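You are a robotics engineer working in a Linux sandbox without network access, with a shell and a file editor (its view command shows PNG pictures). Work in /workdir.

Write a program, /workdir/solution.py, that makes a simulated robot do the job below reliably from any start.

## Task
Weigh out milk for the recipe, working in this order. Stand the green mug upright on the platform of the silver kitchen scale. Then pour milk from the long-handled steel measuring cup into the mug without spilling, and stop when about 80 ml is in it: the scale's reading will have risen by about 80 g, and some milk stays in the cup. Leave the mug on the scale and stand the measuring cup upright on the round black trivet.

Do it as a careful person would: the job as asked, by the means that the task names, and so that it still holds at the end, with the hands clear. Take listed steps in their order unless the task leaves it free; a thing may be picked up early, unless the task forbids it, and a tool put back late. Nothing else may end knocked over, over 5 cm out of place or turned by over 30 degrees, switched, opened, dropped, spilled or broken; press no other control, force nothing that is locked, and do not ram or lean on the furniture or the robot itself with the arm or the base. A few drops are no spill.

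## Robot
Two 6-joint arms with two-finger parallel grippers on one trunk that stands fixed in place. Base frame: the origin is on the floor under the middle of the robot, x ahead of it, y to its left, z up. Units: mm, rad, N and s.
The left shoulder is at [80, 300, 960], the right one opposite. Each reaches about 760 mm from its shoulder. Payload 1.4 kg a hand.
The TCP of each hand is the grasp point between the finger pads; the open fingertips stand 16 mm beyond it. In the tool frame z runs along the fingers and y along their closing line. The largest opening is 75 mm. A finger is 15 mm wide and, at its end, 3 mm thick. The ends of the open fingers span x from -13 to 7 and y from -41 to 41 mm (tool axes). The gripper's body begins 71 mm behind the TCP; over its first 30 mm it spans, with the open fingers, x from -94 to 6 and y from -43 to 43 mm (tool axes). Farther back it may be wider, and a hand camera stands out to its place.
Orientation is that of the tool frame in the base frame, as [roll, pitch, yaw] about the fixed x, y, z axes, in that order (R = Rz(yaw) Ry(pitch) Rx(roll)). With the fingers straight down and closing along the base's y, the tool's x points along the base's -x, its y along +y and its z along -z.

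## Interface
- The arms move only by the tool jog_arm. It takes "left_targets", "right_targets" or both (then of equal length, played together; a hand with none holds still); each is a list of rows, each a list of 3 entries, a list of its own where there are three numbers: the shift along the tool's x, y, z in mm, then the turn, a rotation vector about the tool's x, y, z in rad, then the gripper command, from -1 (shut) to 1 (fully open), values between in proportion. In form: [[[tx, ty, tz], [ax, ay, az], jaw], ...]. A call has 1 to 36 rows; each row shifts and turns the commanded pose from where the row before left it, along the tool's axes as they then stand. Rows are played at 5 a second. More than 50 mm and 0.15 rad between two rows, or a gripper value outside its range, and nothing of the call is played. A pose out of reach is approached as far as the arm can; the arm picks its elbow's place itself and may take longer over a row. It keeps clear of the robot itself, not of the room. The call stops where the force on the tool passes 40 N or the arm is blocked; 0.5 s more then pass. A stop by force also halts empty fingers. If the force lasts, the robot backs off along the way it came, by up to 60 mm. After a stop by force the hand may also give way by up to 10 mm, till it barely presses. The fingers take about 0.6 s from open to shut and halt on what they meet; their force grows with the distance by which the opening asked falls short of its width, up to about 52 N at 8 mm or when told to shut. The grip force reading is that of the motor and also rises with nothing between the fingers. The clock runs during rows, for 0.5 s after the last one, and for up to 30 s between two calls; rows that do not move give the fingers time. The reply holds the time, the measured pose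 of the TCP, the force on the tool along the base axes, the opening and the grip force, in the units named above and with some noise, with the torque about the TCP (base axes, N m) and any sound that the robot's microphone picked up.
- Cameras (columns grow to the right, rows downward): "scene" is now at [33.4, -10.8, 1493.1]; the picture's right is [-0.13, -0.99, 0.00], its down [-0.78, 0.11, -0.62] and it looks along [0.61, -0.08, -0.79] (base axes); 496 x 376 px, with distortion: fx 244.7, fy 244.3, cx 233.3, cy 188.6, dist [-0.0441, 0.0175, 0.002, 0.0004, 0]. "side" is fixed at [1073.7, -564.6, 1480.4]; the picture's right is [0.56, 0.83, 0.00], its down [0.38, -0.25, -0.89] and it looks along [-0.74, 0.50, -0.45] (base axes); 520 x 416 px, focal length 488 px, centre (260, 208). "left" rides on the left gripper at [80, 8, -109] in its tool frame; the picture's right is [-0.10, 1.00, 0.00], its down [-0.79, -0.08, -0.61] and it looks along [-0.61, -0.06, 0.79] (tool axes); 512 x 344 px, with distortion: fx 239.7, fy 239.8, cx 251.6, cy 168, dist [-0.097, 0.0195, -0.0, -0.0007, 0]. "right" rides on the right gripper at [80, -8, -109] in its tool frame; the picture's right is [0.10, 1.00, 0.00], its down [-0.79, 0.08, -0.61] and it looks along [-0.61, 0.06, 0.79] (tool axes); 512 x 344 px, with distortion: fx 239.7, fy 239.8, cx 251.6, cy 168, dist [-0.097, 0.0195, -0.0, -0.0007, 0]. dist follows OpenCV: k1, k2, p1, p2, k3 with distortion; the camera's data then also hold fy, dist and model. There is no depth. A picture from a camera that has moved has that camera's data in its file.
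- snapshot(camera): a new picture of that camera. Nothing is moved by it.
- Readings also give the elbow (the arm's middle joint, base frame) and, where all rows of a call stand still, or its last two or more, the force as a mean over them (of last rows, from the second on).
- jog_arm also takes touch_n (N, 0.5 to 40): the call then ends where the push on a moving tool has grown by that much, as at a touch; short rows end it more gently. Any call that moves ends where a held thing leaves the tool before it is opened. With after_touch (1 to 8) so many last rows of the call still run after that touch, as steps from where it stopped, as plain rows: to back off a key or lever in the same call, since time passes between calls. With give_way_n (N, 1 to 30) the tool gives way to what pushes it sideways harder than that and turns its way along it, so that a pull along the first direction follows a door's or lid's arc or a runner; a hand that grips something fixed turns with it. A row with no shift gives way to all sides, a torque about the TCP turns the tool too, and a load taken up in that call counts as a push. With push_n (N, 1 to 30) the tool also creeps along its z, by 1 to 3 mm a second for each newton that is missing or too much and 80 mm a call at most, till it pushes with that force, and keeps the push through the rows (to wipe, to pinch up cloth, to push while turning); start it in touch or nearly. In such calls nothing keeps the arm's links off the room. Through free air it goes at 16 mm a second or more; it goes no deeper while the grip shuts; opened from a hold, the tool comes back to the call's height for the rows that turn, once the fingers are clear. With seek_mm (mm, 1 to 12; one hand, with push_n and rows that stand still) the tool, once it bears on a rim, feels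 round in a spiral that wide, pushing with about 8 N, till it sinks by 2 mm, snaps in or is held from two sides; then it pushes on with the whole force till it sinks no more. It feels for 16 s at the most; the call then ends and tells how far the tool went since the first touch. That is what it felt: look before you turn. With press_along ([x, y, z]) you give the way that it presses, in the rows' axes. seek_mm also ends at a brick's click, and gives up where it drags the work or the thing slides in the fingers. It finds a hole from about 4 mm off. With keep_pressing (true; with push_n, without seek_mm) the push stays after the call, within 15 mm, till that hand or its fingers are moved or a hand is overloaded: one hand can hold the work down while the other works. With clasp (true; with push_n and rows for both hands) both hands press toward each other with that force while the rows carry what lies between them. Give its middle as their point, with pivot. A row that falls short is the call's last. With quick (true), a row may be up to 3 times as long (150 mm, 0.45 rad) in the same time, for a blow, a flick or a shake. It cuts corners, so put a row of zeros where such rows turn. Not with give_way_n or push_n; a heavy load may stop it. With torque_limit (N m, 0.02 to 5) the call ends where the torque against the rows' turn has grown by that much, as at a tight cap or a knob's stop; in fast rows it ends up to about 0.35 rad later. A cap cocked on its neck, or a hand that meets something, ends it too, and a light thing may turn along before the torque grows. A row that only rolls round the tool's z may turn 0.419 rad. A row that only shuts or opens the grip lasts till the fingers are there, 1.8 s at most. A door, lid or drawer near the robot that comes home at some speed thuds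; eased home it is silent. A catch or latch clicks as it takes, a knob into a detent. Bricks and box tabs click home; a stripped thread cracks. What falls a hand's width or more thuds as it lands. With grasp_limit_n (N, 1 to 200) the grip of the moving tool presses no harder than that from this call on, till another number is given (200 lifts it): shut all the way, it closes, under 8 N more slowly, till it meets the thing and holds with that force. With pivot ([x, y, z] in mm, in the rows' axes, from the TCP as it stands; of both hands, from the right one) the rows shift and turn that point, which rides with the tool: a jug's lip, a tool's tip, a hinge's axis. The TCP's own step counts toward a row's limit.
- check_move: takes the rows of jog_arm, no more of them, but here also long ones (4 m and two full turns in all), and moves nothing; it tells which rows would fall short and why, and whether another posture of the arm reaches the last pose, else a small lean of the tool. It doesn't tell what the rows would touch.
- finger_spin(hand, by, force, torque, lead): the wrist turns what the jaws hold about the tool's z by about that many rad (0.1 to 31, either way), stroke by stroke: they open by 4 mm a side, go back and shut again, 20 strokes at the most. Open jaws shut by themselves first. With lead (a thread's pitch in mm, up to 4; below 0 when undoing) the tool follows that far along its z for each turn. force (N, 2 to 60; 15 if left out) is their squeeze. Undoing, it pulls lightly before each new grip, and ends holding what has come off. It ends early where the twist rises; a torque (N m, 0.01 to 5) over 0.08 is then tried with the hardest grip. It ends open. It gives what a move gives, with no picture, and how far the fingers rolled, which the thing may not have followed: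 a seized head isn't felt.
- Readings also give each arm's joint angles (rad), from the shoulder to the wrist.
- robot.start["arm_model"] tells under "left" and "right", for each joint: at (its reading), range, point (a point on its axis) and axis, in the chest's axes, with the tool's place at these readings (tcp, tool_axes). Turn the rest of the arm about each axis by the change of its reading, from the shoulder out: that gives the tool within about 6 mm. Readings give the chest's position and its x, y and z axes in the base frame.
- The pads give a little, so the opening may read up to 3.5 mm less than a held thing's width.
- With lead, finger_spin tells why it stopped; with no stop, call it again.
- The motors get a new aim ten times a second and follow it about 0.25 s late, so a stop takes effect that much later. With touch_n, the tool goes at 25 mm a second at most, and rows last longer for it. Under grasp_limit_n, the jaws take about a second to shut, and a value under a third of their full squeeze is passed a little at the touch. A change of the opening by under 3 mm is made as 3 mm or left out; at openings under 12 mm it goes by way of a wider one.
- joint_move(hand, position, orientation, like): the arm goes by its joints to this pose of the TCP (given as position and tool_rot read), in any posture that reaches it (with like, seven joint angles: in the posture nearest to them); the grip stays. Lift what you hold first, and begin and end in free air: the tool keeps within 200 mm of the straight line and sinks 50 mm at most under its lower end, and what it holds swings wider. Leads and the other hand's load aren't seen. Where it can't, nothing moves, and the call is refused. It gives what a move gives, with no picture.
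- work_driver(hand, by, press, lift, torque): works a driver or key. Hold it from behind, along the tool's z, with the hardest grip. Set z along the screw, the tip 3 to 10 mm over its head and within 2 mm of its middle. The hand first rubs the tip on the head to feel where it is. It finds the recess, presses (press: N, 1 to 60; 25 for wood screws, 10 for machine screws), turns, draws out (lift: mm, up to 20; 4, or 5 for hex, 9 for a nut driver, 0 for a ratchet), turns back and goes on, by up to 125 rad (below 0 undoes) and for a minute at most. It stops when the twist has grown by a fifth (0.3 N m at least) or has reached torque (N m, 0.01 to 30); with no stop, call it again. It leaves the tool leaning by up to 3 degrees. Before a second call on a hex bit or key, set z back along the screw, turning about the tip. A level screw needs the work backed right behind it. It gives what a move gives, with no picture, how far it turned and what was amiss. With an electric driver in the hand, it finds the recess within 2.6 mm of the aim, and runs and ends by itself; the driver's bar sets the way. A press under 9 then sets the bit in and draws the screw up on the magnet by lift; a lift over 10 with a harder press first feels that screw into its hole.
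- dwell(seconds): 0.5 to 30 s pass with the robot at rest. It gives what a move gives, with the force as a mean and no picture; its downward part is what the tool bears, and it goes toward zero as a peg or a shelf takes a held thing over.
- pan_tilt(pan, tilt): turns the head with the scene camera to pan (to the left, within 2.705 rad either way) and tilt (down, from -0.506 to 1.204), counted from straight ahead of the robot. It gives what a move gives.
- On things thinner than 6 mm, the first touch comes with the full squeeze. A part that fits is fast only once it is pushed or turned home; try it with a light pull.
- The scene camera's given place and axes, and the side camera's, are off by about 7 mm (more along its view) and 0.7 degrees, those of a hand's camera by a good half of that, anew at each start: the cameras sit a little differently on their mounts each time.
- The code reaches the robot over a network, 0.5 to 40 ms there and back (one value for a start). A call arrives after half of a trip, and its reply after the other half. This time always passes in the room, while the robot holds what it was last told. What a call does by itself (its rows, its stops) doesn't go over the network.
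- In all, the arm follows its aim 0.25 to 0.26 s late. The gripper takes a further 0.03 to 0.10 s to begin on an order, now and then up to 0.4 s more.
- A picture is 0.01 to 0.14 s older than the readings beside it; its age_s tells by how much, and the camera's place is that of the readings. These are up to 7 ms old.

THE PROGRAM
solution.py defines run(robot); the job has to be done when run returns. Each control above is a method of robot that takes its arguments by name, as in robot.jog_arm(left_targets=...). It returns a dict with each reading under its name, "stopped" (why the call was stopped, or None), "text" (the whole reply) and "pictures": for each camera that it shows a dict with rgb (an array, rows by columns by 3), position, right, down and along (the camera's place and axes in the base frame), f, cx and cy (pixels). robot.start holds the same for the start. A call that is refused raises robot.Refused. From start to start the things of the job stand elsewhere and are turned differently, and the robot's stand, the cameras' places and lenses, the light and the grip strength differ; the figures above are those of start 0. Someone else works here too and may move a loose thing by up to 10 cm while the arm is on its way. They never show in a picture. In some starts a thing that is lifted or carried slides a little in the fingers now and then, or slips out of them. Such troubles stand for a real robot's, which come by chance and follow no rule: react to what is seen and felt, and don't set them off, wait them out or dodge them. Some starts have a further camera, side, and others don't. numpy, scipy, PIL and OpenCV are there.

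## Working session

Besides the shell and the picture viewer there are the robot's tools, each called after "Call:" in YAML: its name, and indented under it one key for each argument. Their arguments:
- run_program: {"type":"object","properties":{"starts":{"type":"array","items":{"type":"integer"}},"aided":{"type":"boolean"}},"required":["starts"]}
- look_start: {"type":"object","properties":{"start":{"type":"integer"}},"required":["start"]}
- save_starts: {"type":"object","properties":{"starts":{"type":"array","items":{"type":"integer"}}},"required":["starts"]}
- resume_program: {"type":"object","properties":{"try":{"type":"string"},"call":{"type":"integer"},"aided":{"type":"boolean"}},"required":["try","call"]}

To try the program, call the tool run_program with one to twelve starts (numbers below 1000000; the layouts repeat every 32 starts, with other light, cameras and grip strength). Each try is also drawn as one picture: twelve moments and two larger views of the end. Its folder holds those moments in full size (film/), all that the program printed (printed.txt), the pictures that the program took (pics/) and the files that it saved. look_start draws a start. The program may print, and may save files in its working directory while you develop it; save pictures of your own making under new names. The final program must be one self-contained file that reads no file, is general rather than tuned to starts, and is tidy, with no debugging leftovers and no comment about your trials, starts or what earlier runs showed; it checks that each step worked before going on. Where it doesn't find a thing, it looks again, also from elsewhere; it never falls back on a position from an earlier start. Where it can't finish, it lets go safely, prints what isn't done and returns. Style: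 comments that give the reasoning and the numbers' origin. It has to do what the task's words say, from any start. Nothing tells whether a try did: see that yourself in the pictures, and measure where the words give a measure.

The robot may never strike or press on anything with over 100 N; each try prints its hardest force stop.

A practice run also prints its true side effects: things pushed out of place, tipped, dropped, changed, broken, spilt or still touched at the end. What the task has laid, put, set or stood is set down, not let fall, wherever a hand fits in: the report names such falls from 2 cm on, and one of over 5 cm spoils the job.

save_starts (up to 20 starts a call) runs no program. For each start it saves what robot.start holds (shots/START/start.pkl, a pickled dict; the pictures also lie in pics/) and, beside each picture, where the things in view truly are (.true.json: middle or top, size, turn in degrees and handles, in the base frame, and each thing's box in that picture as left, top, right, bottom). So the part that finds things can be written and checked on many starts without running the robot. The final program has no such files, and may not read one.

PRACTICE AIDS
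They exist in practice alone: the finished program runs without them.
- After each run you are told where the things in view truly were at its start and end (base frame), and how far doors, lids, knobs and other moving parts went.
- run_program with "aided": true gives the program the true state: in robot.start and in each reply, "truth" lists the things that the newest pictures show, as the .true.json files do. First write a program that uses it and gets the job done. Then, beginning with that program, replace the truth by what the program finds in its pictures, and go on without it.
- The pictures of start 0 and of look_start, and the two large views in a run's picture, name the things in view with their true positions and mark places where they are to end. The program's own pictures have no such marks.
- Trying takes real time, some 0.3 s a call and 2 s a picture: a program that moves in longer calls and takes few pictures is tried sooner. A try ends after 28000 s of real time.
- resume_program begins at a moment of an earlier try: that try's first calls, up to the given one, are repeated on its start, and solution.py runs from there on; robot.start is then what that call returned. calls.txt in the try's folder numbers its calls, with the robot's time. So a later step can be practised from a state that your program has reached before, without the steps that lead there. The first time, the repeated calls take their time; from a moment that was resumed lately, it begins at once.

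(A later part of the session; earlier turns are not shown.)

View /workdir/dev/a.png

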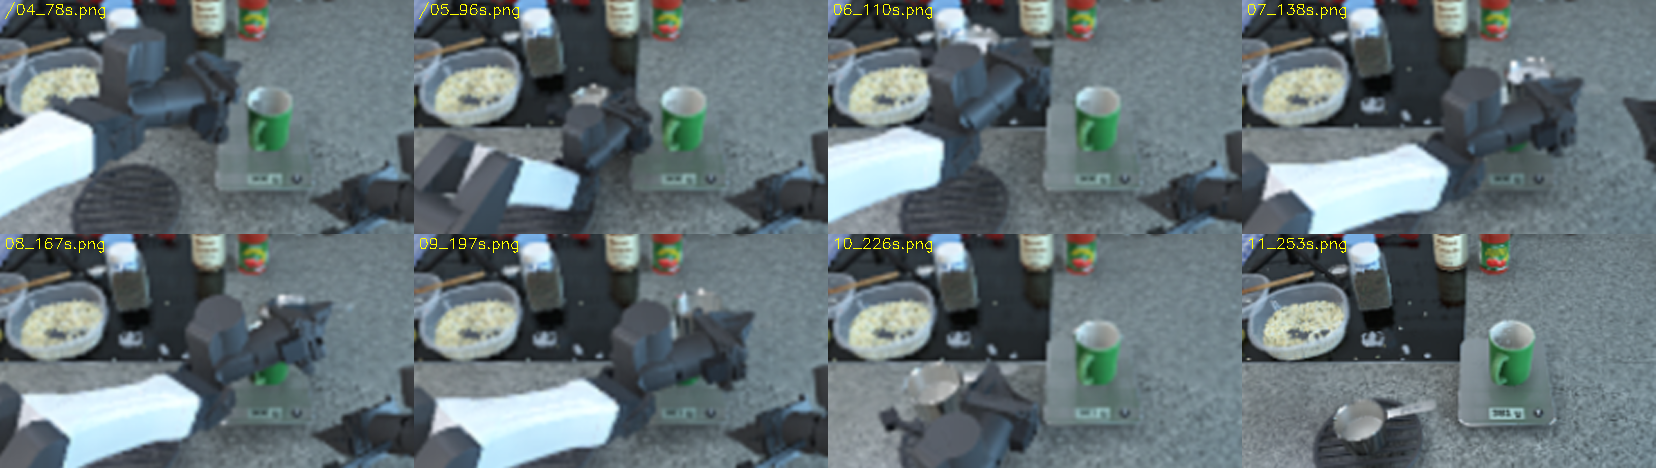

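```bash
cd /workdir && python3 - <<'EOF'
import cv2,glob,numpy as np
rows=[]
for r in ('041_start99','041_start104'):
  fs=sorted(glob.glob('runs/%s/film/*'%r))
  ims=[]
  for f in fs[4:12]:
    i=cv2.resize(cv2.imread(f)[130:260,170:400],None,fx=1.8,fy=1.8,interpolation=cv2.INTER_CUBIC); cv2.putText(i,f[-11:],(4,14),0,0.5,(0,255,255)); ims.append(i)
  rows+= [np.hstack(ims[k:k+4]) for k in (0,4)]
cv2.imwrite('dev/a.png',np.vstack(rows))
EOF
cat src/p2_arm.py
```

```text
# ---------------------------------------------------------------------------------------------------- The arms

# The hand in tool axes, from its data and its outline in its own camera. A finger is a triangular fin, given as
# x, z and thickness at its corners; the rail on which the fingers slide, the wrist and the camera are boxes.
FIN = np.array([[5, 16, 3], [-7, 16, 3], [-23, -9, 8], [-43, -28, 15], [-94, -47, 23], [-94, -62, 23],
                [10, -62, 23], [10, -47, 23]], float)
RAIL = grid([-94.0, 6.0], [-44.0, 44.0], [-83.0, -62.0])
WRIST = grid([-45.0, 45.0], [-45.0, 45.0], [-300.0, -62.0])
CAMERA = grid([0.0, 100.0], [-25.0, 25.0], [-135.0, -85.0])
# A finger's tip, back and inner edge as its camera sees them: corners, outward side and points per stretch.
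FINGER_EDGES = ((np.array([[7, 0, 14.5], [7, 2.5, 14.5]]), [0, 0, 1], 4),
                (np.array([[7, 2.5, 14.5], [7, 7, -12], [7, 22, -50]]), [0, 1, 0], 12),
                (np.array([[-5.5, 0, 15.5], [-17.5, 0, 0], [-35, 0, -28]]), [0, -1, 0], 8))
SHUT = 0.8  # empty fingers read less than this; the thinnest thing held, the cup's handle, reads 2
NO_LOAD = 0.0, np.zeros(3)


class Trouble(Exception):
    """A step that could not be done."""


def gripper_parts(gap):
    parts = [RAIL]
    for side in (-1, 1):
        inner = np.c_[FIN[:, 0], np.full(len(FIN), side * gap / 2), FIN[:, 1]]
        parts.append(np.vstack([inner, inner + np.outer(FIN[:, 2], [0, side, 0])]))
    return parts


def fit_fingers(view, place, axes, gap):
    """Where the TCP is by the dark outline of the two fingers."""
    edges = []
    for (corners, outward, count), side in itertools.product(FINGER_EDGES, (-1, 1)):
        for a, b in zip(corners, corners[1:]):
            edges += [np.array([point + [0, gap / 2, 0], outward, b - a]) * [1, side, 1] @ axes.T
                      for point in np.linspace(a, b, count + 2)[1:-1]]
    outline = Outline(-1.5 * shade(view), *np.swapaxes(edges, 0, 1))
    # The search covers three times the 4 mm by which a hand's camera is typically off.
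    return fit_outlines(view, [outline], place, 13.5, 13.5, step=1.5, blurs=(2.0, 1.2, 0.8))


def stride(shift, twist):
    """The size of a step in mm; a turn counts as at 300 mm, near the ratio of a row's limits (50 mm, 0.15 rad)."""
    return max(np.linalg.norm(shift), 300 * np.linalg.norm(twist))


def eased(steps, least=1):
    """Fractions of a move along a half cosine, whose fastest step is 1/steps of the way."""
    count = max(least, int(np.ceil(np.pi / 2 * steps)))
    return (1 - np.cos(np.pi * np.arange(1, count + 1) / count)) / 2


class Arm:
    """One arm, steered in its true pose: its readings plus the errors that its camera has shown.

    Moves are planned in joint angles. `goal` is what the joints are to read; `told` is what they are told, which
    lies beyond it by a `lead` against their friction and by their `bend` under the load.
    """

    REAL = [0, 1, 3, 4, 5, 6]  # the third of the seven readings has no joint and is always zero
    # From readings against commands: how far each joint stops short, how it hangs unloaded, and N mm per rad.
    FRICTION = np.radians([0.15, 0.45, 0.45, 0.4, 0.2, 0.3])
    SAG = np.radians([0.0, 0.1, 0.0, -0.1, 0.0, 0.0])
    STIFFNESS = 1000 * np.array([80.0, 70.0, 60.0, 12.0, 10.0, 10.0])
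    # Variances of `error`, six joint offsets and a shift: together the stated 2 to 6 degrees and some millimetres.
    DOUBT = np.r_[np.radians([1.0, 1.0, 1.5, 2.0, 2.0, 2.0]), 6.0, 6.0, 6.0] ** 2
    LEVER = 200.0  # the hand's length, which weighs turns against shifts

    def __init__(self, robot, name):
        self.robot, self.name = robot, name
        model, chest = robot.start["arm_model"][name], np.array(robot.start["chest position"], float)
        self.at, self.limits, axes, points = (np.array(model[key], float)[self.REAL]
                                              for key in ("at", "range", "axis", "point"))
        self.axes, self.points = unit(axes), points + chest
        self.cross = np.cross(np.eye(3), self.axes[:, None])
        self.tip = chest + model["tcp"], Rotation.from_matrix(np.transpose(model["tool_axes"])).as_matrix()
        self.error, self.jaw, self.sagging = np.zeros(9), 1.0, False
        # Of a held thing: its weight and where that acts, its base in tool axes, and the joint angles at which it
        # was taken. While the fingers are about a thing: the opening and the shift that free them.
        self.load, self.held, self.source, self.way_out = NO_LOAD, None, None, None
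        self.read(robot.start)
        self.give_in()
        self.seat, self.seat_quality, self.picture = np.zeros(3), 0.6, robot.start.get("pictures", {}).get(name)
        if self.picture is not None:
            self.seat_camera()

    def read(self, reply):
        self.joints = np.array(reply[self.name + "_joint angles"], float)[self.REAL]
        self.gap = reply[self.name + "_finger_gap"]

    def give_in(self):
        """At the outset and after a stop, the commanded pose is the measured one."""
        self.goal, self.told, self.lead = self.joints.copy(), self.joints.copy(), -self.bend(self.joints)

    # The arm's model

    def chain(self, joints):
        """Place, axes and Jacobian of the tool for these joint angles."""
        rotation, shift, axes, points = np.eye(3), np.zeros(3), [], []
        for angle, axis, point, cross in zip(joints - self.at, self.axes, self.points, self.cross):
            axes.append(rotation @ axis)
            points.append(rotation @ point + shift)
            rotation = rotation @ (np.eye(3) + np.sin(angle) * cross + (1 - np.cos(angle)) * cross @ cross)
            shift = points[-1] - rotation @ point
        place = rotation @ self.tip[0] + shift
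        return place, rotation @ self.tip[1], np.c_[np.cross(axes, place - points), self.LEVER * np.array(axes)].T

    def bend(self, joints):
        """How far beyond these joint angles the springy joints have to be told to go, to bear the load."""
        weight, centre = self.load
        _, axes, jacobian = self.chain(joints)
        wrench = np.r_[weight * UP, np.cross(axes @ centre, weight * UP) / self.LEVER]
        return self.SAG + wrench @ jacobian / self.STIFFNESS

    def pose(self, joints=None):
        """The tool's true place and axes at these readings, or at the present ones."""
        place, axes, _ = self.chain((self.joints if joints is None else joints) + self.error[:6])
        return place + self.error[6:], axes

    def lag(self):
        """How far the tool is above its goal."""
        return self.pose()[0][2] - self.pose(self.goal)[0][2]

    def natural(self, point):
        """The bearing of a point from the shoulder: the way that the hand points with a straight wrist."""
        return bearing(point - self.points[0])

    def bulk(self):
        """The hand and what it holds (a cylinder just larger than the cup), as corners of convex pieces."""
        place, axes = self.pose()
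        parts = [place + part @ axes.T for part in gripper_parts(self.gap) + [WRIST, CAMERA]]
        if self.held is not None:
            parts.append(place + axes @ self.held + np.vstack([ring(42, 12), ring(42, 12) + 55 * UP]))
        return parts

    def miss(self, joints, place, axes):
        now, now_axes, jacobian = self.chain(joints + self.error[:6])
        return np.r_[place - now - self.error[6:], self.LEVER * turn_of(axes @ now_axes.T)], jacobian

    def bounds(self, margin):
        low, high = self.limits[:, 0] + margin, self.limits[:, 1] - margin
        low[2] = 0.4  # a straighter elbow has to turn ever faster for each millimetre more of reach
        return low, high

    def seed(self, place):
        """A middling posture toward a place: elbow up and bent square, wrist straight."""
        return np.array([np.radians(self.natural(place)) * self.axes[0, 2], 0.3, 1.6, 0.3, 1.57, 0.0])

    def solve(self, place, axes, seed=None, margin=0.03):
        """Joint readings that bring the tool to this true pose, by damped Newton steps, or None."""
        joints = self.seed(place) if seed is None else seed
        for _ in range(40):
            miss, jacobian = self.miss(joints, place, axes)
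            if np.linalg.norm(miss) < 0.1:
                return joints
            step = np.linalg.solve(jacobian.T @ jacobian + 25 * np.eye(6), jacobian.T @ miss)
            joints = np.clip(joints + step * min(1.0, 0.5 / np.abs(step).max()), *self.bounds(margin))
        return None

    def reach(self, place, axes, seed):
        """Like solve, but at a joint's limit the tool may be turned by up to 7 degrees from what was asked."""
        joints = self.solve(place, axes, seed, margin=0.015)
        if joints is None:
            weights = np.repeat([1.0, 0.05], 3)
            fit = least_squares(lambda q: weights * self.miss(q, place, axes)[0], np.clip(seed, *self.bounds(0.02)),
                                bounds=self.bounds(0.015))
            dbg("slack", self.name, fit.fun)
            if np.linalg.norm(fit.fun) > weights[3] * self.LEVER * np.radians(7):
                raise Trouble("the %s arm cannot reach %s" % (self.name, np.round(place)))
            joints = fit.x
        return joints

    # Commands

    def order(self, control, **arguments):
        """Call one of the robot's controls. Gives why it stopped or was refused, else None."""
        try:
            reply = control(**arguments)
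        except self.robot.Refused as refusal:
            return str(refusal)
        self.read(reply)
        return reply["stopped"] or ("out of reach" if "out of reach" in reply["text"] else None)

    def hop(self, joints):
        """One step by joint_move, which does not mind the arm hanging below its command."""
        self.told, (place, axes, _) = joints, self.chain(joints)
        return self.order(self.robot.joint_move, hand=self.name, position=place.tolist(),
                          orientation=Rotation.from_matrix(axes).as_euler("xyz").tolist(),
                          like=np.insert(joints, 2, 0.0).tolist())

    def jog(self, steps):
        """One call of jog_arm through these pairs of joint command and gripper command."""
        rows, (place, axes, _) = [], self.chain(self.told)
        for joints, jaw in steps:
            ahead, ahead_axes, _ = self.chain(joints)
            rows.append([(axes.T @ (ahead - place)).tolist(), turn_of(axes.T @ ahead_axes).tolist(), jaw])
            place, axes = ahead, ahead_axes
        self.told, self.jaw = steps[-1]
        stop = self.order(self.robot.jog_arm, **{self.name + "_targets": rows})
        if stop and "blocked" in stop:
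            # Loaded and far out, the arm hangs so far below its command that it counts as blocked, and the stop
            # would let it sink again. If it is within a row of where its load explains, the command is restored.
            borne = self.chain(self.told - self.bend(self.told))[0]
            dbg("sag", self.chain(self.joints)[0] - borne)
            if np.linalg.norm(self.chain(self.joints)[0] - borne) < 35:
                self.sagging = True
                return self.hop(self.told)
        return stop

    def send(self, commands, gap=None):
        """Play these joint commands, a row each, while the opening changes evenly to `gap`."""
        now = 37.5 * (self.jaw + 1)  # the gripper command runs from -1 to 1 over 75 mm
        gaps = np.linspace(now, now if gap is None else gap, len(commands) + 1)[1:]
        steps, strides, last = [], [], self.told
        for joints, opening in zip(commands, gaps):
            joints = np.clip(joints + self.bend(joints), *(self.limits + [0.005, -0.005]).T)
            step = self.chain(joints)[2] @ (joints - last)
            strides.append(stride(step[:3], step[3:] / self.LEVER))
            parts = 1 + int(strides[-1] / 42)  # safely under a row's limits
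            jaw = -1.0 if opening < 12 else float(opening / 37.5 - 1)  # the fingers make no fine steps under 12 mm
            steps += [(between, jaw) for between in np.linspace(last, joints, parts + 1)[1:]]
            last = joints
        # A hop halts after its step, so only short steps are gentle enough to be made that way.
        if self.sagging and gap is None and max(strides) < 11:
            stops = (self.hop(joints) for joints, _ in steps)
        else:
            stops = (self.jog(steps[first:first + 36]) for first in range(0, len(steps), 36))
        for stop in filter(None, stops):
            self.give_in()
            raise Trouble("the %s arm was stopped: %s" % (self.name, stop))

    # Moves

    def follow(self, path, gap=None):
        """Along these joint readings; each joint that really moves (by 0.004 rad) is led by its friction."""
        commands, mark = [], self.joints.copy()
        for joints in path:
            moving = np.abs(joints - mark) > 0.004
            self.lead = np.where(moving, self.FRICTION * np.sign(joints - mark), self.lead)
            mark = np.where(moving, joints, mark)
            commands.append(joints + self.lead)
        self.goal = path[-1]
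        self.send(commands, gap)

    def line(self, place, axes=None, pace=20.0, pivot=np.zeros(3), least=1, gap=None):
        """To a pose, with the tool's point `pivot` on a straight line; `pace` is the longest step in mm a row."""
        start, start_axes = self.pose(self.goal)
        axes = start_axes if axes is None else axes
        twist = turn_of(axes @ start_axes.T)
        a, b = start + start_axes @ pivot, place + axes @ pivot
        path = [self.goal]
        for part in eased(stride(place - start, twist) / pace, least):
            now = turn(twist * part) @ start_axes
            path.append(self.reach(a + (b - a) * part - now @ pivot, now, path[-1]))
        self.follow(path[1:], gap)

    def shift(self, vector, pace=20.0):
        self.line(self.pose(self.goal)[0] + vector, pace=pace)

    def swing(self, place, axes, gap=None):
        """To a pose through free air, all joints in step, at about two thirds of a row's limits."""
        change = self.reach(place, axes, self.seed(place)) - self.goal
        speeds = [self.chain(self.goal + change * part)[2] @ change for part in np.linspace(0, 1, 7)]
        rows = max(max(np.linalg.norm(v[:3]) / 32, np.linalg.norm(v[3:]) / self.LEVER / 0.11) for v in speeds)
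        self.follow([self.goal + change * part for part in eased(rows)], gap)

    def rise(self, height):
        """Up by the shoulder joint alone, which works also at the edge of the reach."""
        if height > 0:
            change = np.eye(6)[1] * height / self.chain(self.goal)[2][2, 1]
            self.follow([self.goal + change * part for part in eased(height / 12)])

    def settle(self, within=2.0):
        """Nudge the joints that friction holds short of their goal.

        Each nudge is 60 % of what is missing, since a joint jumps as it breaks loose. The lead stays under
        0.03 rad, so that the hand presses only a few newtons on anything in its way.
        """
        for _ in range(5):
            miss = self.goal - self.joints
            off = self.chain(self.joints)[2] @ miss
            if np.linalg.norm(off[:3]) < within and np.linalg.norm(off[3:]) < 1.5 * within:
                break
            way = np.where(np.abs(miss) > 0.0015, np.sign(miss), 0.0)
            further = way * np.maximum(way * self.lead + 0.6 * np.abs(miss), 0.5 * self.FRICTION)
            self.lead = np.clip(np.where(way == 0, self.lead, further), -0.03, 0.03)
            self.send([self.goal + self.lead])

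    def set_down(self, place, axes):
        """Lower the held thing till something bears it.

        Friction drowns the force reading. But once the command stops allowing for the load, a thing that still
        hangs pulls the tool below its goal, while one that stands keeps it above.
        """
        self.line(place + 2 * UP, axes, pace=5)
        dbg("low", self.pose()[0] - place)
        self.load, self.sagging = NO_LOAD, False
        for depth in range(5, 45, 6):
            self.line(place - depth * UP, axes, pace=4)
            dbg("down", depth, self.pose()[0] - place)
            if self.lag() > 3:
                self.line(self.pose()[0])  # no push is left to jolt the thing as the fingers open
                return
        raise Trouble("nothing bears what the %s hand sets down" % self.name)

    def grip(self, gap):
        """Move the fingers alone, in a second: they need 0.6 s and may begin 0.4 s late."""
        self.send([self.goal + self.lead] * 5, gap)

    def shut_gently(self):
        """Shut under a force limit, which slows the fingers down, and only then lift the limit."""
        self.jaw, still = -1.0, {self.name + "_targets": [[[0, 0, 0], [0, 0, 0], -1]] * 4}
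        for limit in (42, 200):
            self.order(self.robot.jog_arm, grasp_limit_n=limit, **still)

    # The hand's camera

    def learn(self, twist=np.zeros(3), shift=None):
        """Take in that the tool truly lies turned and shifted by so much from where it was thought to be.

        The miss is shared out over the joints by how doubtful each is, so that it carries over to other postures.
        """
        jacobian = np.c_[self.chain(self.joints + self.error[:6])[2], np.eye(6, 3)]
        miss = np.r_[np.zeros(3) if shift is None else shift, self.LEVER * twist]
        if shift is None:
            jacobian, miss = jacobian[3:], miss[3:]
        gain = self.DOUBT[:, None] * jacobian.T
        self.error += gain @ np.linalg.solve(jacobian @ gain + 0.05 * np.eye(len(miss)), miss)

    def seat_camera(self):
        """How the camera sits on its mount, from the open fingers in its picture. The best fit so far counts."""
        if self.gap > 30 and self.seat_quality < 0.9:
            place, axes, _ = self.chain(self.joints)
            found, _, quality = fit_fingers(View(self.picture), place, axes, self.gap)
            dbg("seat", self.name[0], axes.T @ (place - found), "%.2f" % quality)
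            if quality > self.seat_quality:
                self.seat, self.seat_quality = axes.T @ (place - found), quality

    def view(self):
        """The last picture, with the camera in its true pose and the gripper hidden."""
        view = View(self.picture)
        (read, read_axes, _), (place, axes) = self.chain(self.joints), self.pose()
        view.swing(axes @ read_axes.T, read)
        view.place += place - read + axes @ self.seat
        for part in gripper_parts(self.gap):
            view.hide(place + part @ axes.T, 8)
        return view

    def glance(self):
        """A new picture."""
        self.picture = self.robot.snapshot(camera=self.name)["pictures"][self.name]
        self.seat_camera()
        return self.view()

    def look(self, avoid=(), most=10):
        """A new picture, whose straight edges (but not those of the hulls in `avoid`) set the arm's turn right.

        The hand is mostly up to 6 degrees off; the 10 leave room for the camera's mount and an unlucky posture.
        """
        view = self.glance()
        for points in avoid:
            view.hide(points, 10)
        twist = square_up(view, most)
        if twist is not None:
            self.learn(twist=twist)
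        return self.view()
```

View /workdir/dev/a.png

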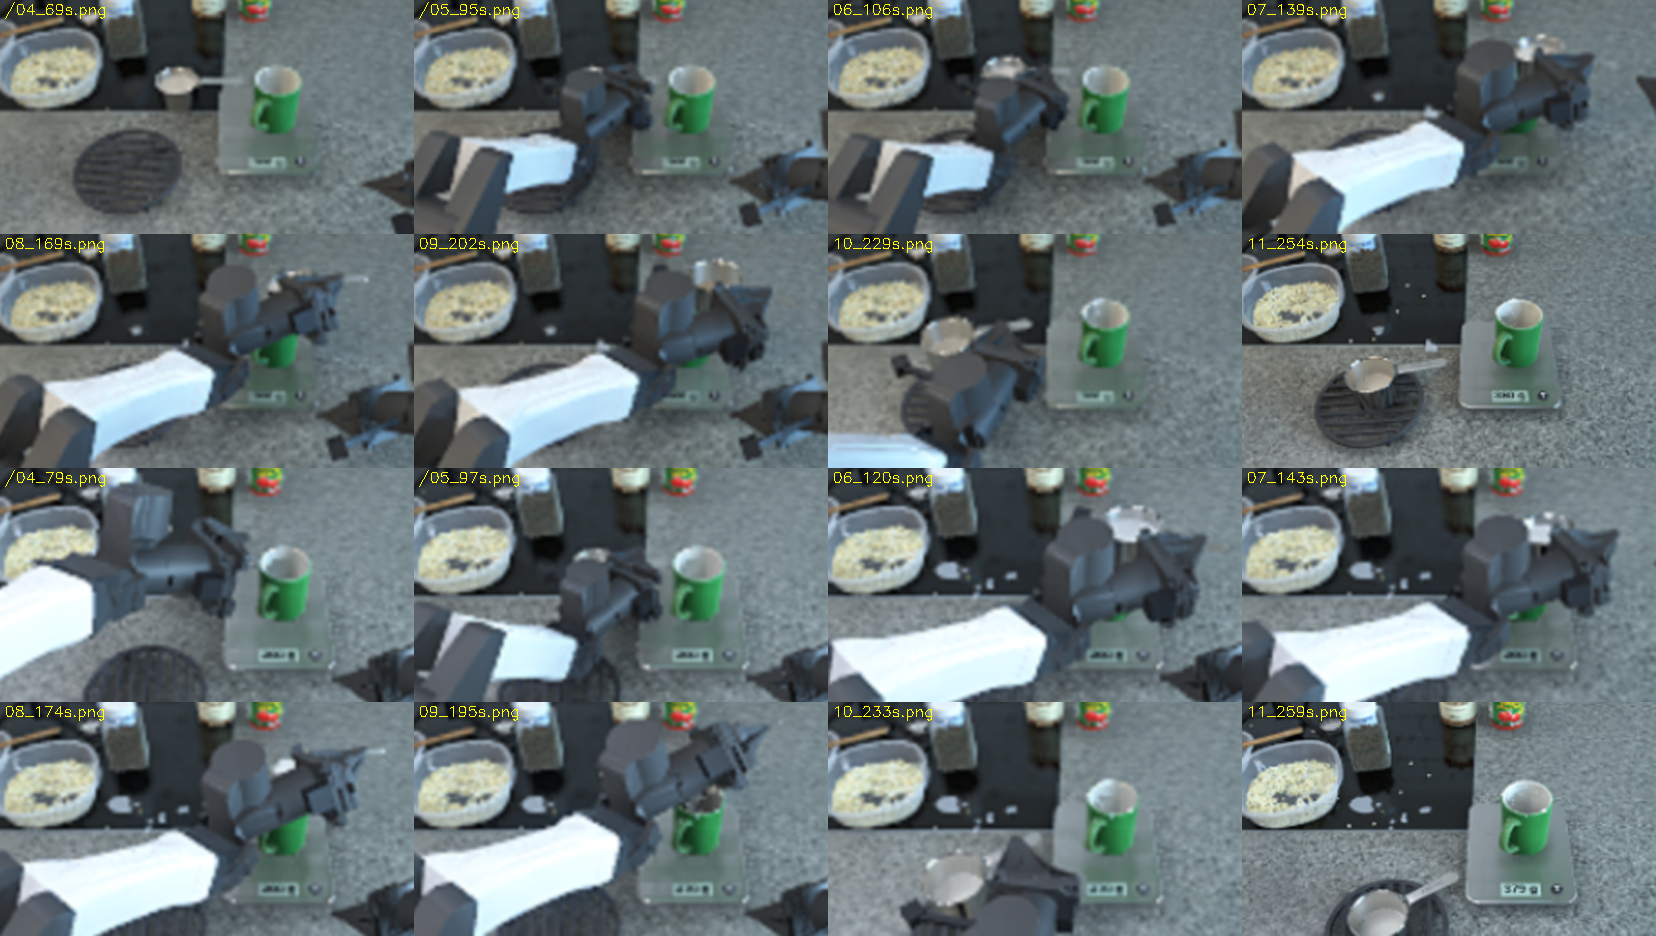

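```bash
cd /workdir && grep -l "grasp_limit" dev/*.py runs/*/solution.py | tr '\n' ' ' | cut -c1-900; echo; for f in $(grep -l "grasp_limit" runs/*/solution.py); do echo "$f $(grep -h 'for limit in\|grasp_limit_n=[0-9]' $f | tr -s ' ' | tr '\n' '|' | cut -c1-150)"; done | awk '{k=$0; sub(/^[^ ]* /,"",k); if(k!=p) print; p=k}'; cat dev/mkres.py dev/rec.py
```

```text
runs/031_start29/solution.py runs/032_start29/solution.py runs/035_start29/solution.py runs/036_start29/solution.py runs/037_start35/solution.py runs/037_start38/solution.py runs/037_start42/solution.py runs/037_start43/solution.py runs/037_start44/solution.py runs/037_start46/solution.py runs/037_start51/solution.py runs/037_start53/solution.py runs/037_start61/solution.py runs/037_start74/solution.py runs/038_start1/solution.py runs/039_start1/solution.py runs/040_start51/solution.py runs/041_start100/solution.py runs/041_start101/solution.py runs/041_start102/solution.py runs/041_start103/solution.py runs/041_start104/solution.py runs/041_start105/solution.py runs/041_start106/solution.py runs/041_start107/solution.py runs/041_start96/solution.py runs/041_start97/solution.py runs/041_start98/solution.py runs/041_start99/solution.py runs/042_start108/solution.py runs/042_start109/solut

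runs/031_start29/solution.py  for limit in (200, 20, 7, 3, 1):| r = robot.jog_arm(right_targets=[[[0,0,0],[0,0,0],-0.36]] * 4, grasp_limit_n=200); t = r['clock']; g = r['right_fin
runs/032_start29/solution.py  for limit in (3, 20):| r = robot.jog_arm(right_targets=[[[0,0,0],[0,0,0],jaw]] * 4, grasp_limit_n=200); t = r['clock']; g = r['right_finger_gap']| t 
runs/035_start29/solution.py 
runs/036_start29/solution.py  r = robot.jog_arm(left_targets=[[[0,0,0],[0,0,0],-1]] * 3, grasp_limit_n=200); dbg(' ', r['left_grip_force']); arm.read(r); arm.jaw = -1.0|
runs/037_start35/solution.py  for limit in (42, 200):|
# usage: mkres.py run call exp.py  -> solution.py that resumes with the job's state
import sys,pickle,subprocess,re
run,call,exp=sys.argv[1],int(sys.argv[2]),sys.argv[3]
L=[e for e in pickle.load(open(f'/workdir/runs/{run}/log.pkl','rb')) if e[0]=='call']
s0=pickle.load(open('/workdir/shots/0/start.pkl','rb')); s0={k:s0[k] for k in ('arm_model','chest position')}
print('call',call,L[call-1][1],L[call-1][3].get('clock'))
src=''.join(open('/workdir/src/'+f).read() for f in ('p1_geom.py','p2_arm.py','p3_find.py','p3b_read.py','p4_job.py'))
src+=open(exp).read()+'\n\ndef run(robot):\n    main(resumed(robot, %r, %r), robot)\n'%(L[call-1][4],pickle.dumps(s0))
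open('/workdir/solution.py','w').write(src+open('/workdir/dev/rec.py').read())


import pickle as _pickle, copy
np.set_printoptions(precision=1, suppress=True, linewidth=200)
_LOG = []; _JOB = []
def dbg(*a):
    open('dbg.txt', 'a').write(' '.join(str(x) for x in a) + '\n')
def keep(tag, view, **extra):
    _LOG.append(('view', tag, dict(view.__dict__, grey=None, free=view.free > 0.5), extra))
def _plain(d):
    return {k: v for k, v in d.items() if isinstance(v, (np.ndarray, float, int, str, np.floating)) or v is None or k in ('told', 'load', 'source', 'tip')}
def _state():
    if not _JOB or not hasattr(_JOB[0], 'right'): return None
    j = _JOB[0]; return _pickle.dumps((_plain(j.__dict__), _plain(j.left.__dict__), _plain(j.right.__dict__)))
_init = Job.__init__
def _spy(self, robot): _JOB[:] = [self]; _init(self, robot)
Job.__init__ = _spy
def truth(robot):
    t = {x['name']: x for x in robot.last.get('truth', [])[::-1]}; out = {}
    if 'mug' in t: m = t['mug']; out['mug'] = at_height(np.array(m['centre']) - 19 * heading(m['yaw']), m['foot_top_z'][0])
    if 'measuring cup' in t: out['cup'] = t['measuring cup']
    return out
def cup_truth(c, way):
    u = np.sin(np.radians(c['tilt'])) * heading(way) + np.cos(np.radians(c['tilt'])) * UP
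    h = heading(c['yaw']); h = unit(h - UP * (h @ u) / u[2]); return np.array(c['centre']) - 43.5 * h - 26 * u, np.c_[h, np.cross(u, h), u]
def way_of(job): return job.left.natural(job.mug) + POUR_YAW + POUR_WAY
def true_heel(job):
    t = truth(job.robot)
    if 'cup' not in t or 'mug' not in t: return ''
    B, R = cup_truth(t['cup'], way_of(job)); w = heading(way_of(job)); s = np.radians(t['cup']['tilt'])
    heel = B + 36 * (np.cos(s) * w - np.sin(s) * UP) - t['mug'] - 95 * UP
    r = np.array([w, np.cross(UP, w), UP]) @ heel; r[0] += 25.5 * np.sin(max(s, np.radians(25)))
    return 'TRUE tilt %d mid/lat/h %s' % (t['cup']['tilt'], r)
class _Rec:
    def __init__(s, robot): s._r = robot; s.start = robot.start; s.Refused = robot.Refused; s.n = 0; s.last = robot.start
    def __getattr__(s, name):
        f = getattr(s._r, name)
        def g(**k):
            r = f(**k); s.n += 1; _LOG.append(('call', name, k, {a: b for a, b in r.items() if a != 'pictures'}, _state())); s.last = r
            if r['stopped']: dbg('STOP', s.n, r['stopped'])
            if 'sound' in r['text'] or 'hear' in r['text']: dbg('SOUND', s.n, [l for l in r['text'].split('\n') if 'sound' in l or 'hear' in l])
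            return r
        return g
def resumed(robot, blob, start0):
    job = Job.__new__(Job); _JOB[:] = [job]; a, l, r = _pickle.loads(blob); job.__dict__.update(a); job.robot = robot
    now = robot.start; robot.start = dict(_pickle.loads(start0), **now)
    for name, d in (('left', l), ('right', r)):
        arm = Arm(robot, name); j, g = arm.joints, arm.gap; arm.__dict__.update(d); arm.joints, arm.gap = j, g; setattr(job, name, arm)
    return job
_run = run
def run(robot):
    try: _run(_Rec(robot))
    finally: _pickle.dump(_LOG, open('log.pkl', 'wb'))
```

```bash
cd /workdir && for r in 031 032 033 034 035 036; do echo "== $r"; sed -n '/^def main/,/^def run/p' runs/${r}_*/solution.py | head -32 | cut -c1-230; cat runs/${r}_*/dbg.txt 2>/dev/null | head -30 | cut -c1-200; done 2>&1 | head -190
```

```text
== 031
def main(job, robot):
    arm = job.left
    place, axes = handle_grip(job.cup, job.cup_handle)
    def cup(): c = truth(robot).get('cup', {}); return c.get('centre'), c.get('tilt')
    # closing speed of the free right hand
    for limit in (200, 20, 7, 3, 1):
        r = robot.jog_arm(right_targets=[[[0,0,0],[0,0,0],-0.36]] * 4, grasp_limit_n=200); t = r['clock']; g = r['right_finger_gap']
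        r = robot.jog_arm(right_targets=[[[0,0,0],[0,0,0],-1]], grasp_limit_n=limit); dbg('limit', limit, g, '%.2f' % (r['clock'] - t), r['right_finger_gap'], r['right_grip_force'])
        r = robot.jog_arm(right_targets=[[[0,0,0],[0,0,0],-0.36]] * 4, grasp_limit_n=200); t = r['clock']; g = r['right_finger_gap']
        r = robot.jog_arm(right_targets=[[[0,0,-0.5],[0,0,0],-1]], grasp_limit_n=limit); dbg('   moving', g, '%.2f' % (r['clock'] - t), r['right_finger_gap'])
    for k in range(3):
        t = robot.last['clock']; r = robot.jog_arm(left_targets=[[[0,0,0],[0,0,0],-1]], grasp_limit_n=3); dbg('%.2f' % (r['clock'] - t), r['left_finger_gap'], r['left_grip_force']); robot.snapshot(camera='scene'); dbg(cup()); robo
    r = robot.jog_arm(left_targets=[[[0,0,0],[0,0,0],-1]] * 3, grasp_limit_n=200); arm.read(r); arm.jaw = -1.0; dbg(r['left_finger_gap'], r['left_grip_force']); robot.snapshot(camera='scene'); dbg(cup())
    job.grasp(arm, place, axes, job.cup, CUP_WEIGHT, (SHUT, 6))
    arm.line(place + 25 * UP, axes, pace=5)
    arm.line(at_height(place, SCALE_TOP + MUG_HEIGHT + CUP_HEIGHT + 50) - 60 * heading(arm.natural(place)), pace=10)
    arm.shift([-150, 200, 0], pace=10)
    keep('x', View(robot.snapshot(camera='scene')['pictures']['scene']))


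def run(robot):
limit 200 24.0 0.90 0.0 43.5
   moving 24.0 0.90 0.0
limit 20 24.0 1.90 0.0 0.1
   moving 24.0 1.70 0.0
limit 7 24.0 1.90 0.0 10.4
   moving 24.0 2.00 0.0
limit 3 24.0 1.90 0.0 11.1
   moving 24.0 1.90 0.0
limit 1 24.0 1.90 0.0 10.5
   moving 24.0 1.90 0.0
2.00 2.2 29.1
([657.0, 75.0, 933.0], 9)
0.70 2.2 28.8
([657.0, 75.0, 933.0], 9)
0.70 2.2 28.9
([657.0, 75.0, 933.0], 8)
2.2 29.5
([657.0, 75.0, 933.0], 8)
== 032
def main(job, robot):
    arm = job.left
    place, axes = handle_grip(job.cup, job.cup_handle)
    def cup(): c = truth(robot).get('cup', {}); return c.get('centre'), c.get('tilt')
    for jaw in (-0.66, -0.36, 0.3):
      for limit in (3, 20):
        r = robot.jog_arm(right_targets=[[[0,0,0],[0,0,0],jaw]] * 4, grasp_limit_n=200); t = r['clock']; g = r['right_finger_gap']
        r = robot.jog_arm(right_targets=[[[0,0,0],[0,0,0],-1]], grasp_limit_n=limit); dbg('limit', limit, g, '%.2f' % (r['clock'] - t), r['right_finger_gap'], r['right_grip_force'])
    yaw = job.cup_handle + GRIP_SKEW
    arm.line(place + 4 * UP, turn(np.radians(5) * axes[:, 2]) @ tool(yaw, 90 - 13, 90), pace=6)
    arm.settle(1.5)
    t = robot.last['clock']; r = robot.jog_arm(left_targets=[[[0,0,0],[0,0,0],-1]], grasp_limit_n=3); dbg('%.2f' % (r['clock'] - t), r['left_finger_gap'], r['left_grip_force']); robot.snapshot(camera='scene'); dbg(cup())
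    r = robot.jog_arm(left_targets=[[[0,0,0],[0,0,0],-1]] * 3, grasp_limit_n=200); arm.read(r); arm.jaw = -1.0; dbg(r['left_finger_gap'], r['left_grip_force']); robot.snapshot(camera='scene'); dbg(cup())
    job.grasp(arm, place, axes, job.cup, CUP_WEIGHT, (SHUT, 6))
    arm.line(place + 25 * UP, axes, pace=5)
    arm.line(at_height(place, SCALE_TOP + MUG_HEIGHT + CUP_HEIGHT + 50) - 60 * heading(arm.natural(place)), pace=10)
    arm.shift([-150, 200, 0], pace=10)
    dbg(robot.last['left_grip_force'])
    keep('x', View(robot.snapshot(camera='scene')['pictures']['scene']))


def run(robot):
limit 3 13.0 1.10 0.0 0.1
limit 20 13.0 1.30 0.0 4.1
limit 3 24.0 1.90 0.0 11.3
limit 20 24.0 1.70 0.2 0.1
limit 3 49.0 3.50 0.0 0.1
limit 20 48.5 3.70 0.0 43.8
1.70 2.5 56.8
([656.0, 77.0, 932.0], 16)
2.0 57.1
([656.0, 77.0, 932.0], 16)
56.7
== 033
def main(job, robot):
    arm = job.left
    place, axes = handle_grip(job.cup, job.cup_handle)
    def cup(): robot.snapshot(camera='scene'); c = truth(robot).get('cup', {}); return c.get('centre'), c.get('tilt'), c.get('foot_top_z')
    yaw = job.cup_handle + GRIP_SKEW
    arm.line(place + 8 * UP, turn(np.radians(5) * axes[:, 2]) @ tool(yaw, 90 - 1.5, 90), pace=6)
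    arm.settle(1.5)
    dbg(arm.pose()[0] - place, cup(), arm.points, arm.tip[0])
    keep('y', arm.look(False)); keep('y', View(robot.snapshot(camera='side')['pictures']['side'])); keep('y', job.right.look(False))
    arm.grip(0, rows=5); dbg(arm.gap, cup())
    job.grasp(arm, place, axes, job.cup, CUP_WEIGHT, (SHUT, 6))
    arm.line(place + 25 * UP, axes, pace=5)
    arm.line(at_height(place, SCALE_TOP + MUG_HEIGHT + CUP_HEIGHT + 50) - 60 * heading(arm.natural(place)), pace=10)
    arm.shift([-150, 200, 0], pace=10)
    dbg(robot.last['left_grip_force'])
    keep('x', View(robot.snapshot(camera='scene')['pictures']['scene']))


def run(robot):
[-0.1 -1.5 12.3] ([660.0, 73.0, 930.0], 3, [899.0, 962.0]) [[  59.8  300.   919.1]
 [  79.8  300.   960. ]
 [ 101.9  300.1 1223.1]
 [ 349.1  301.  1273.5]
 [ 388.8  301.2 1199.6]
 [ 349.4  300.8 1164.2]] [ 305.7  300.2 1033.1]
2.0 ([662.0, 80.0, 944.0], 4, [912.0, 977.0])
57.7
== 034
def main(job, robot):
    arm = job.left
    place, axes = handle_grip(job.cup, job.cup_handle)
    def cup(): robot.snapshot(camera='scene'); c = truth(robot).get('cup', {}); return c.get('centre'), c.get('tilt'), c.get('foot_top_z')
    yaw = job.cup_handle + GRIP_SKEW
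    job.empty = None
    for u, p, r in ((4, 7, 3), (4, 9, 3), (4, 7, 8), (6, 6, 5), (8, 5, 5), (8, 4, 8), (10, 4, 5), (10, 3, 8), (12, 3, 5), (12, 2, 9), (14, 2, 6), (12, 0, 12), (4, 5, 3), (0, 7, 3)):
        arm.line(place + u * UP, turn(np.radians(r) * axes[:, 2]) @ tool(yaw, 90 - p, 90), pace=6)
        arm.settle(1.5, 3)
        v = job.right.look(False); s = read_display(v, job.scale, job.scale_yaw); P, A = arm.pose()
        dbg((u, p, r), 'is u %.1f p %.1f r %.1f' % (P[2] - place[2], -np.degrees(A[2, 2]), -np.degrees(A[2, 0])), s.argmax(), cup())
        keep('y', v)


def run(robot):
(4, 7, 3) is u 2.9 p 7.2 r -3.2 300 ([659.0, 73.0, 926.0], 0, [900.0, 952.0])
(4, 9, 3) is u 4.6 p 9.0 r -3.1 300 ([659.0, 73.0, 926.0], 0, [900.0, 952.0])
(4, 7, 8) is u 10.1 p 6.1 r -8.0 661 ([660.0, 72.0, 930.0], 3, [899.0, 960.0])
(6, 6, 5) is u 6.5 p 6.0 r -4.9 300 ([659.0, 70.0, 926.0], 0, [900.0, 952.0])
(8, 5, 5) is u 6.9 p 4.8 r -4.8 399 ([659.0, 70.0, 927.0], 1, [900.0, 954.0])
(8, 4, 8) is u 14.0 p 3.0 r -7.8 605 ([660.0, 70.0, 932.0], 5, [899.0, 965.0])
(10, 4, 5) is u 10.2 p 3.5 r -5.0 394 ([660.0, 68.0, 928.0], 2, [900.0, 956.0])
(10, 3, 8) is u 14.1 p 2.1 r -7.8 630 ([660.0, 68.0, 933.0], 5, [899.0, 967.0])
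(12, 3, 5) is u 11.1 p 2.7 r -4.9 391 ([660.0, 67.0, 929.0], 2, [899.0, 959.0])
(12, 2, 9) is u 17.5 p 1.0 r -8.8 676 ([660.0, 67.0, 935.0], 7, [898.0, 972.0])
(14, 2, 6) is u 12.7 p 1.8 r -5.7 429 ([660.0, 65.0, 931.0], 4, [899.0, 963.0])
(12, 0, 12) is u 25.1 p -2.1 r -11.9 894 ([661.0, 66.0, 942.0], 13, [897.0, 986.0])
(4, 5, 3) is u 5.1 p 4.8 r -3.1 421 ([661.0, 60.0, 926.0], 0, [900.0, 952.0])
(0, 7, 3) is u 2.1 p 6.7 r -2.8 378 ([661.0, 60.0, 926.0], 0, [900.0, 952.0])
== 035
def main(job, robot):
    arm = job.left
    place, axes = handle_grip(job.cup, job.cup_handle)
    def cup(): robot.snapshot(camera='scene'); c = truth(robot).get('cup', {}); return c.get('centre'), c.get('tilt'), c.get('yaw'), c.get('foot_top_z')
    yaw = job.cup_handle + GRIP_SKEW
    for k, limit in enumerate((100, 100, 60, 200, 200, 200)):
        u, p, r = 3, 2.5, -4
        arm.line(place + u * UP, turn(np.radians(r) * axes[:, 2]) @ tool(yaw, 90 - p, 90), pace=6)
        arm.settle(1.5, 3)
        v = job.right.look(False); s = read_display(v, job.scale, job.scale_yaw); P, A = arm.pose()
        dbg((u, p, r), 'is u %.1f p %.1f r %.1f' % (P[2] - place[2], -np.degrees(A[2, 2]), np.degrees(A[2, 0])), s.argmax(), cup())
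        t = robot.dwell(seconds=1.0)['clock']
        r = robot.jog_arm(left_targets=[[[0,0,0],[0,0,0],-1]], grasp_limit_n=limit); dbg(limit, '%.2f' % (r['clock'] - t), r['left_finger_gap'], r['left_grip_force'], cup())
        r = robot.dwell(seconds=1.0); dbg('   ', r['left_grip_force']); arm.read(r); arm.jaw = -1.0
        if k < 5:
            arm.line(place - 2 * UP, pace=3)
            arm.grip(24, rows=8)
    job.grasp(arm, place, axes, job.cup, CUP_WEIGHT, (SHUT, 6))
    arm.line(place + 25 * UP, axes, pace=5)
    arm.line(at_height(place, SCALE_TOP + MUG_HEIGHT + CUP_HEIGHT + 50) - 60 * heading(arm.natural(place)), pace=10)
    arm.shift([-150, 200, 0], pace=10)
    keep('x', View(robot.snapshot(camera='scene')['pictures']['scene']))


def run(robot):
(3, 2.5, -4) is u 2.4 p 2.7 r -4.1 300 ([659.0, 73.0, 926.0], 0, -90.0, [900.0, 952.0])
100 1.00 2.0 56.6 ([658.0, 74.0, 930.0], 5, -90.0, [898.0, 962.0])
    56.9
(3, 2.5, -4) is u 2.1 p 2.7 r -4.0 300 ([658.0, 73.0, 926.0], 0, -89.0, [900.0, 952.0])
100 0.90 2.0 56.7 ([658.0, 73.0, 930.0], 5, -90.0, [899.0, 962.0])
    56.7
(3, 2.5, -4) is u 2.5 p 2.7 r -4.0 300 ([658.0, 73.0, 926.0], 0, -89.0, [900.0, 952.0])
60 0.90 2.0 56.9 ([657.0, 72.0, 930.0], 5, -90.0, [899.0, 962.0])
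    57.0
(3, 2.5, -4) is u 2.4 p 2.5 r -4.1 300 ([657.0, 72.0, 926.0], 0, -89.0, [900.0, 952.0])
200 0.90 2.0 57.3 ([656.0, 72.0, 930.0], 5, -89.0, [898.0, 962.0])
    56.9
(3, 2.5, -4) is u 2.0 p 2.7 r -4.1 300 ([657.0, 71.0, 926.0], 0, -88.0, [900.0, 952.0])
200 0.90 2.0 56.9 ([655.0, 71.0, 930.0], 5, -88.0, [899.0, 962.0])
    57.2
(3, 2.5, -4) is u 2.7 p 2.6 r -4.1 300 ([656.0, 71.0, 926.0], 0, -86.0, [900.0, 952.0])
200 0.90 2.0 57.2 ([655.0, 71.0, 930.0], 5, -87.0, [898.0, 962.0])
    56.8
== 036
def main(job, robot):
    arm = job.left
    place, axes = handle_grip(job.cup, job.cup_handle)
    def cup(): robot.snapshot(camera='scene'); c = truth(robot).get('cup', {}); return c.get('centre'), c.get('tilt'), c.get('yaw'), c.get('foot_top_z')
    yaw = job.cup_handle + GRIP_SKEW
    for k, limit in enumerate((45, 35, 35, 35, 25, 35)):
        u, p, r = 3, 2.5, -4
        arm.line(place + u * UP, turn(np.radians(r) * axes[:, 2]) @ tool(yaw, 90 - p, 90), pace=6)
        arm.settle(1.5, 3)
        v = job.right.look(False); s = read_display(v, job.scale, job.scale_yaw); P, A = arm.pose()
        dbg((u, p, r), 'is u %.1f p %.1f r %.1f' % (P[2] - place[2], -np.degrees(A[2, 2]), np.degrees(A[2, 0])), s.argmax(), cup())
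        t = robot.dwell(seconds=1.0)['clock']
        r = robot.jog_arm(left_targets=[[[0,0,0],[0,0,0],-1]], grasp_limit_n=limit); dbg(limit, '%.2f' % (r['clock'] - t), r['left_finger_gap'], r['left_grip_force'], cup())
```

```bash
cd /workdir && python3 - <<'EOF'
import pickle,numpy as np
for run in ('042_start113','041_start104','041_start99','042_start117'):
    L=[e for e in pickle.load(open(f'runs/{run}/log.pkl','rb')) if e[0]=='call']
    k=[i for i,e in enumerate(L) if e[2].get('grasp_limit_n')==42][0]
    print(run)
    for i in range(k-5,k+3):
        e=L[i]; r=e[3]; print(i+1,e[1],len(e[2].get('left_targets',[])),e[2].get('grasp_limit_n'),r.get('clock'),r.get('left_position'),r.get('left_tool_rot'),r.get('left_finger_gap'),r.get('left_grip_force'),r.get('left_ft_force'))
EOF
```

```text
042_start113
52 jog_arm 7 None 96.2 [671.3, 40.1, 942.0] [1.677, 0.051, 0.969] 23.0 0.0 [0.9, 0.1, 1.6]
53 jog_arm 1 None 96.9 [672.3, 41.9, 941.1] [1.679, 0.051, 0.97] 23.0 0.0 [-3.6, 1.5, 1.9]
54 jog_arm 1 None 97.6 [671.6, 40.1, 940.1] [1.679, 0.049, 0.969] 23.0 0.1 [-4.0, 2.1, 3.9]
55 jog_arm 1 None 98.3 [672.0, 41.3, 939.3] [1.681, 0.049, 0.971] 23.0 0.1 [-3.0, 1.9, 0.2]
56 jog_arm 1 None 99.0 [672.8, 40.9, 940.7] [1.677, 0.047, 0.97] 23.0 0.1 [-4.2, 2.3, 1.6]
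57 jog_arm 4 42 101.3 [673.0, 41.1, 940.4] [1.679, 0.046, 0.97] 2.3 53.3 [-2.9, 0.5, 0.7]
58 jog_arm 4 200 102.7 [673.0, 41.1, 940.4] [1.679, 0.046, 0.97] 2.3 52.8 [-2.2, 0.8, 1.7]
59 jog_arm 8 None 104.8 [675.6, 40.8, 966.7] [1.622, -0.026, 0.971] 2.3 53.0 [0.0, 0.3, -3.7]
041_start104
57 jog_arm 1 None 97.5 [654.8, 38.1, 967.9] [1.655, 0.044, 0.955] 35.0 0.0 [-4.5, 2.7, 2.9]
58 jog_arm 1 None 98.2 [654.7, 37.8, 967.7] [1.657, 0.042, 0.955] 35.0 0.0 [-2.1, 2.2, 1.0]
59 jog_arm 7 None 100.6 [653.4, 38.2, 967.8] [1.576, 0.024, 0.962] 23.0 0.0 [0.8, -0.2, 2.2]
60 jog_arm 1 None 101.3 [653.9, 38.9, 967.4] [1.578, 0.025, 0.963] 23.0 0.1 [-4.2, 2.6, 2.1]
61 jog_arm 1 None 102.0 [654.1, 39.2, 967.2] [1.578, 0.025, 0.963] 23.0 0.0 [-4.2, 1.5, 1.7]
62 jog_arm 4 42 103.8 [654.9, 39.7, 967.2] [1.578, 0.012, 0.962] 2.3 49.8 [-2.8, 2.8, 1.6]
63 jog_arm 4 200 105.1 [654.9, 39.7, 967.2] [1.578, 0.012, 0.962] 2.3 49.5 [-2.9, 1.4, 1.4]
64 jog_arm 8 None 107.2 [655.3, 39.7, 989.7] [1.532, -0.051, 0.967] 2.3 49.7 [-0.7, -0.4, -5.1]
041_start99
53 jog_arm 1 None 96.3 [700.0, 41.0, 972.4] [1.636, 0.098, 0.956] 37.0 0.0 [0.3, 0.6, 0.9]
54 jog_arm 7 None 98.2 [700.2, 41.7, 976.3] [1.56, 0.074, 0.957] 24.0 0.0 [-0.1, -0.2, 1.7]
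55 jog_arm 1 None 98.9 [700.2, 42.0, 975.6] [1.557, 0.073, 0.956] 24.0 0.0 [1.4, 0.1, 1.6]
56 jog_arm 1 None 99.6 [699.1, 41.5, 972.2] [1.564, 0.077, 0.951] 24.0 0.1 [-3.1, 1.6, 2.3]
57 jog_arm 1 None 100.3 [699.4, 42.6, 973.9] [1.559, 0.08, 0.953] 24.0 0.0 [-2.2, 1.0, 0.4]
58 jog_arm 4 42 102.0 [699.8, 42.4, 971.8] [1.558, 0.082, 0.953] 2.2 55.2 [-3.1, 1.2, 1.0]
59 jog_arm 4 200 103.4 [699.9, 42.4, 971.8] [1.558, 0.082, 0.953] 2.2 55.2 [-3.0, 1.6, 1.6]
60 jog_arm 9 None 105.7 [699.7, 41.4, 993.3] [1.522, 0.003, 0.958] 2.2 55.2 [4.4, -2.5, -5.9]
042_start117
47 snapshot 0 None None None None None None None
48 jog_arm 13 None 91.1 [620.4, 67.4, 960.5] [1.684, 0.07, 0.971] 37.2 0.0 [0.3, 0.6, 2.1]
49 jog_arm 13 None 94.3 [659.1, 38.4, 963.1] [1.67, 0.07, 0.967] 37.2 0.1 [-4.3, 3.0, 0.7]
50 jog_arm 1 None 95.0 [659.6, 38.4, 960.9] [1.684, 0.072, 0.972] 37.2 0.1 [-4.9, 3.5, 0.0]
51 jog_arm 7 None 97.0 [658.8, 38.7, 961.6] [1.609, 0.054, 0.969] 24.2 0.1 [0.8, -0.6, 2.3]
52 jog_arm 4 42 98.9 [658.2, 38.4, 959.5] [1.606, 0.049, 0.974] 2.2 50.8 [-0.2, 1.2, 0.6]
53 jog_arm 4 200 100.2 [658.3, 38.4, 959.5] [1.606, 0.049, 0.974] 2.2 51.5 [-0.7, 0.1, 0.4]
54 jog_arm 8 None 102.4 [658.9, 37.5, 985.8] [1.552, -0.025, 0.968] 2.2 51.3 [-0.6, 0.1, -4.0]
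```

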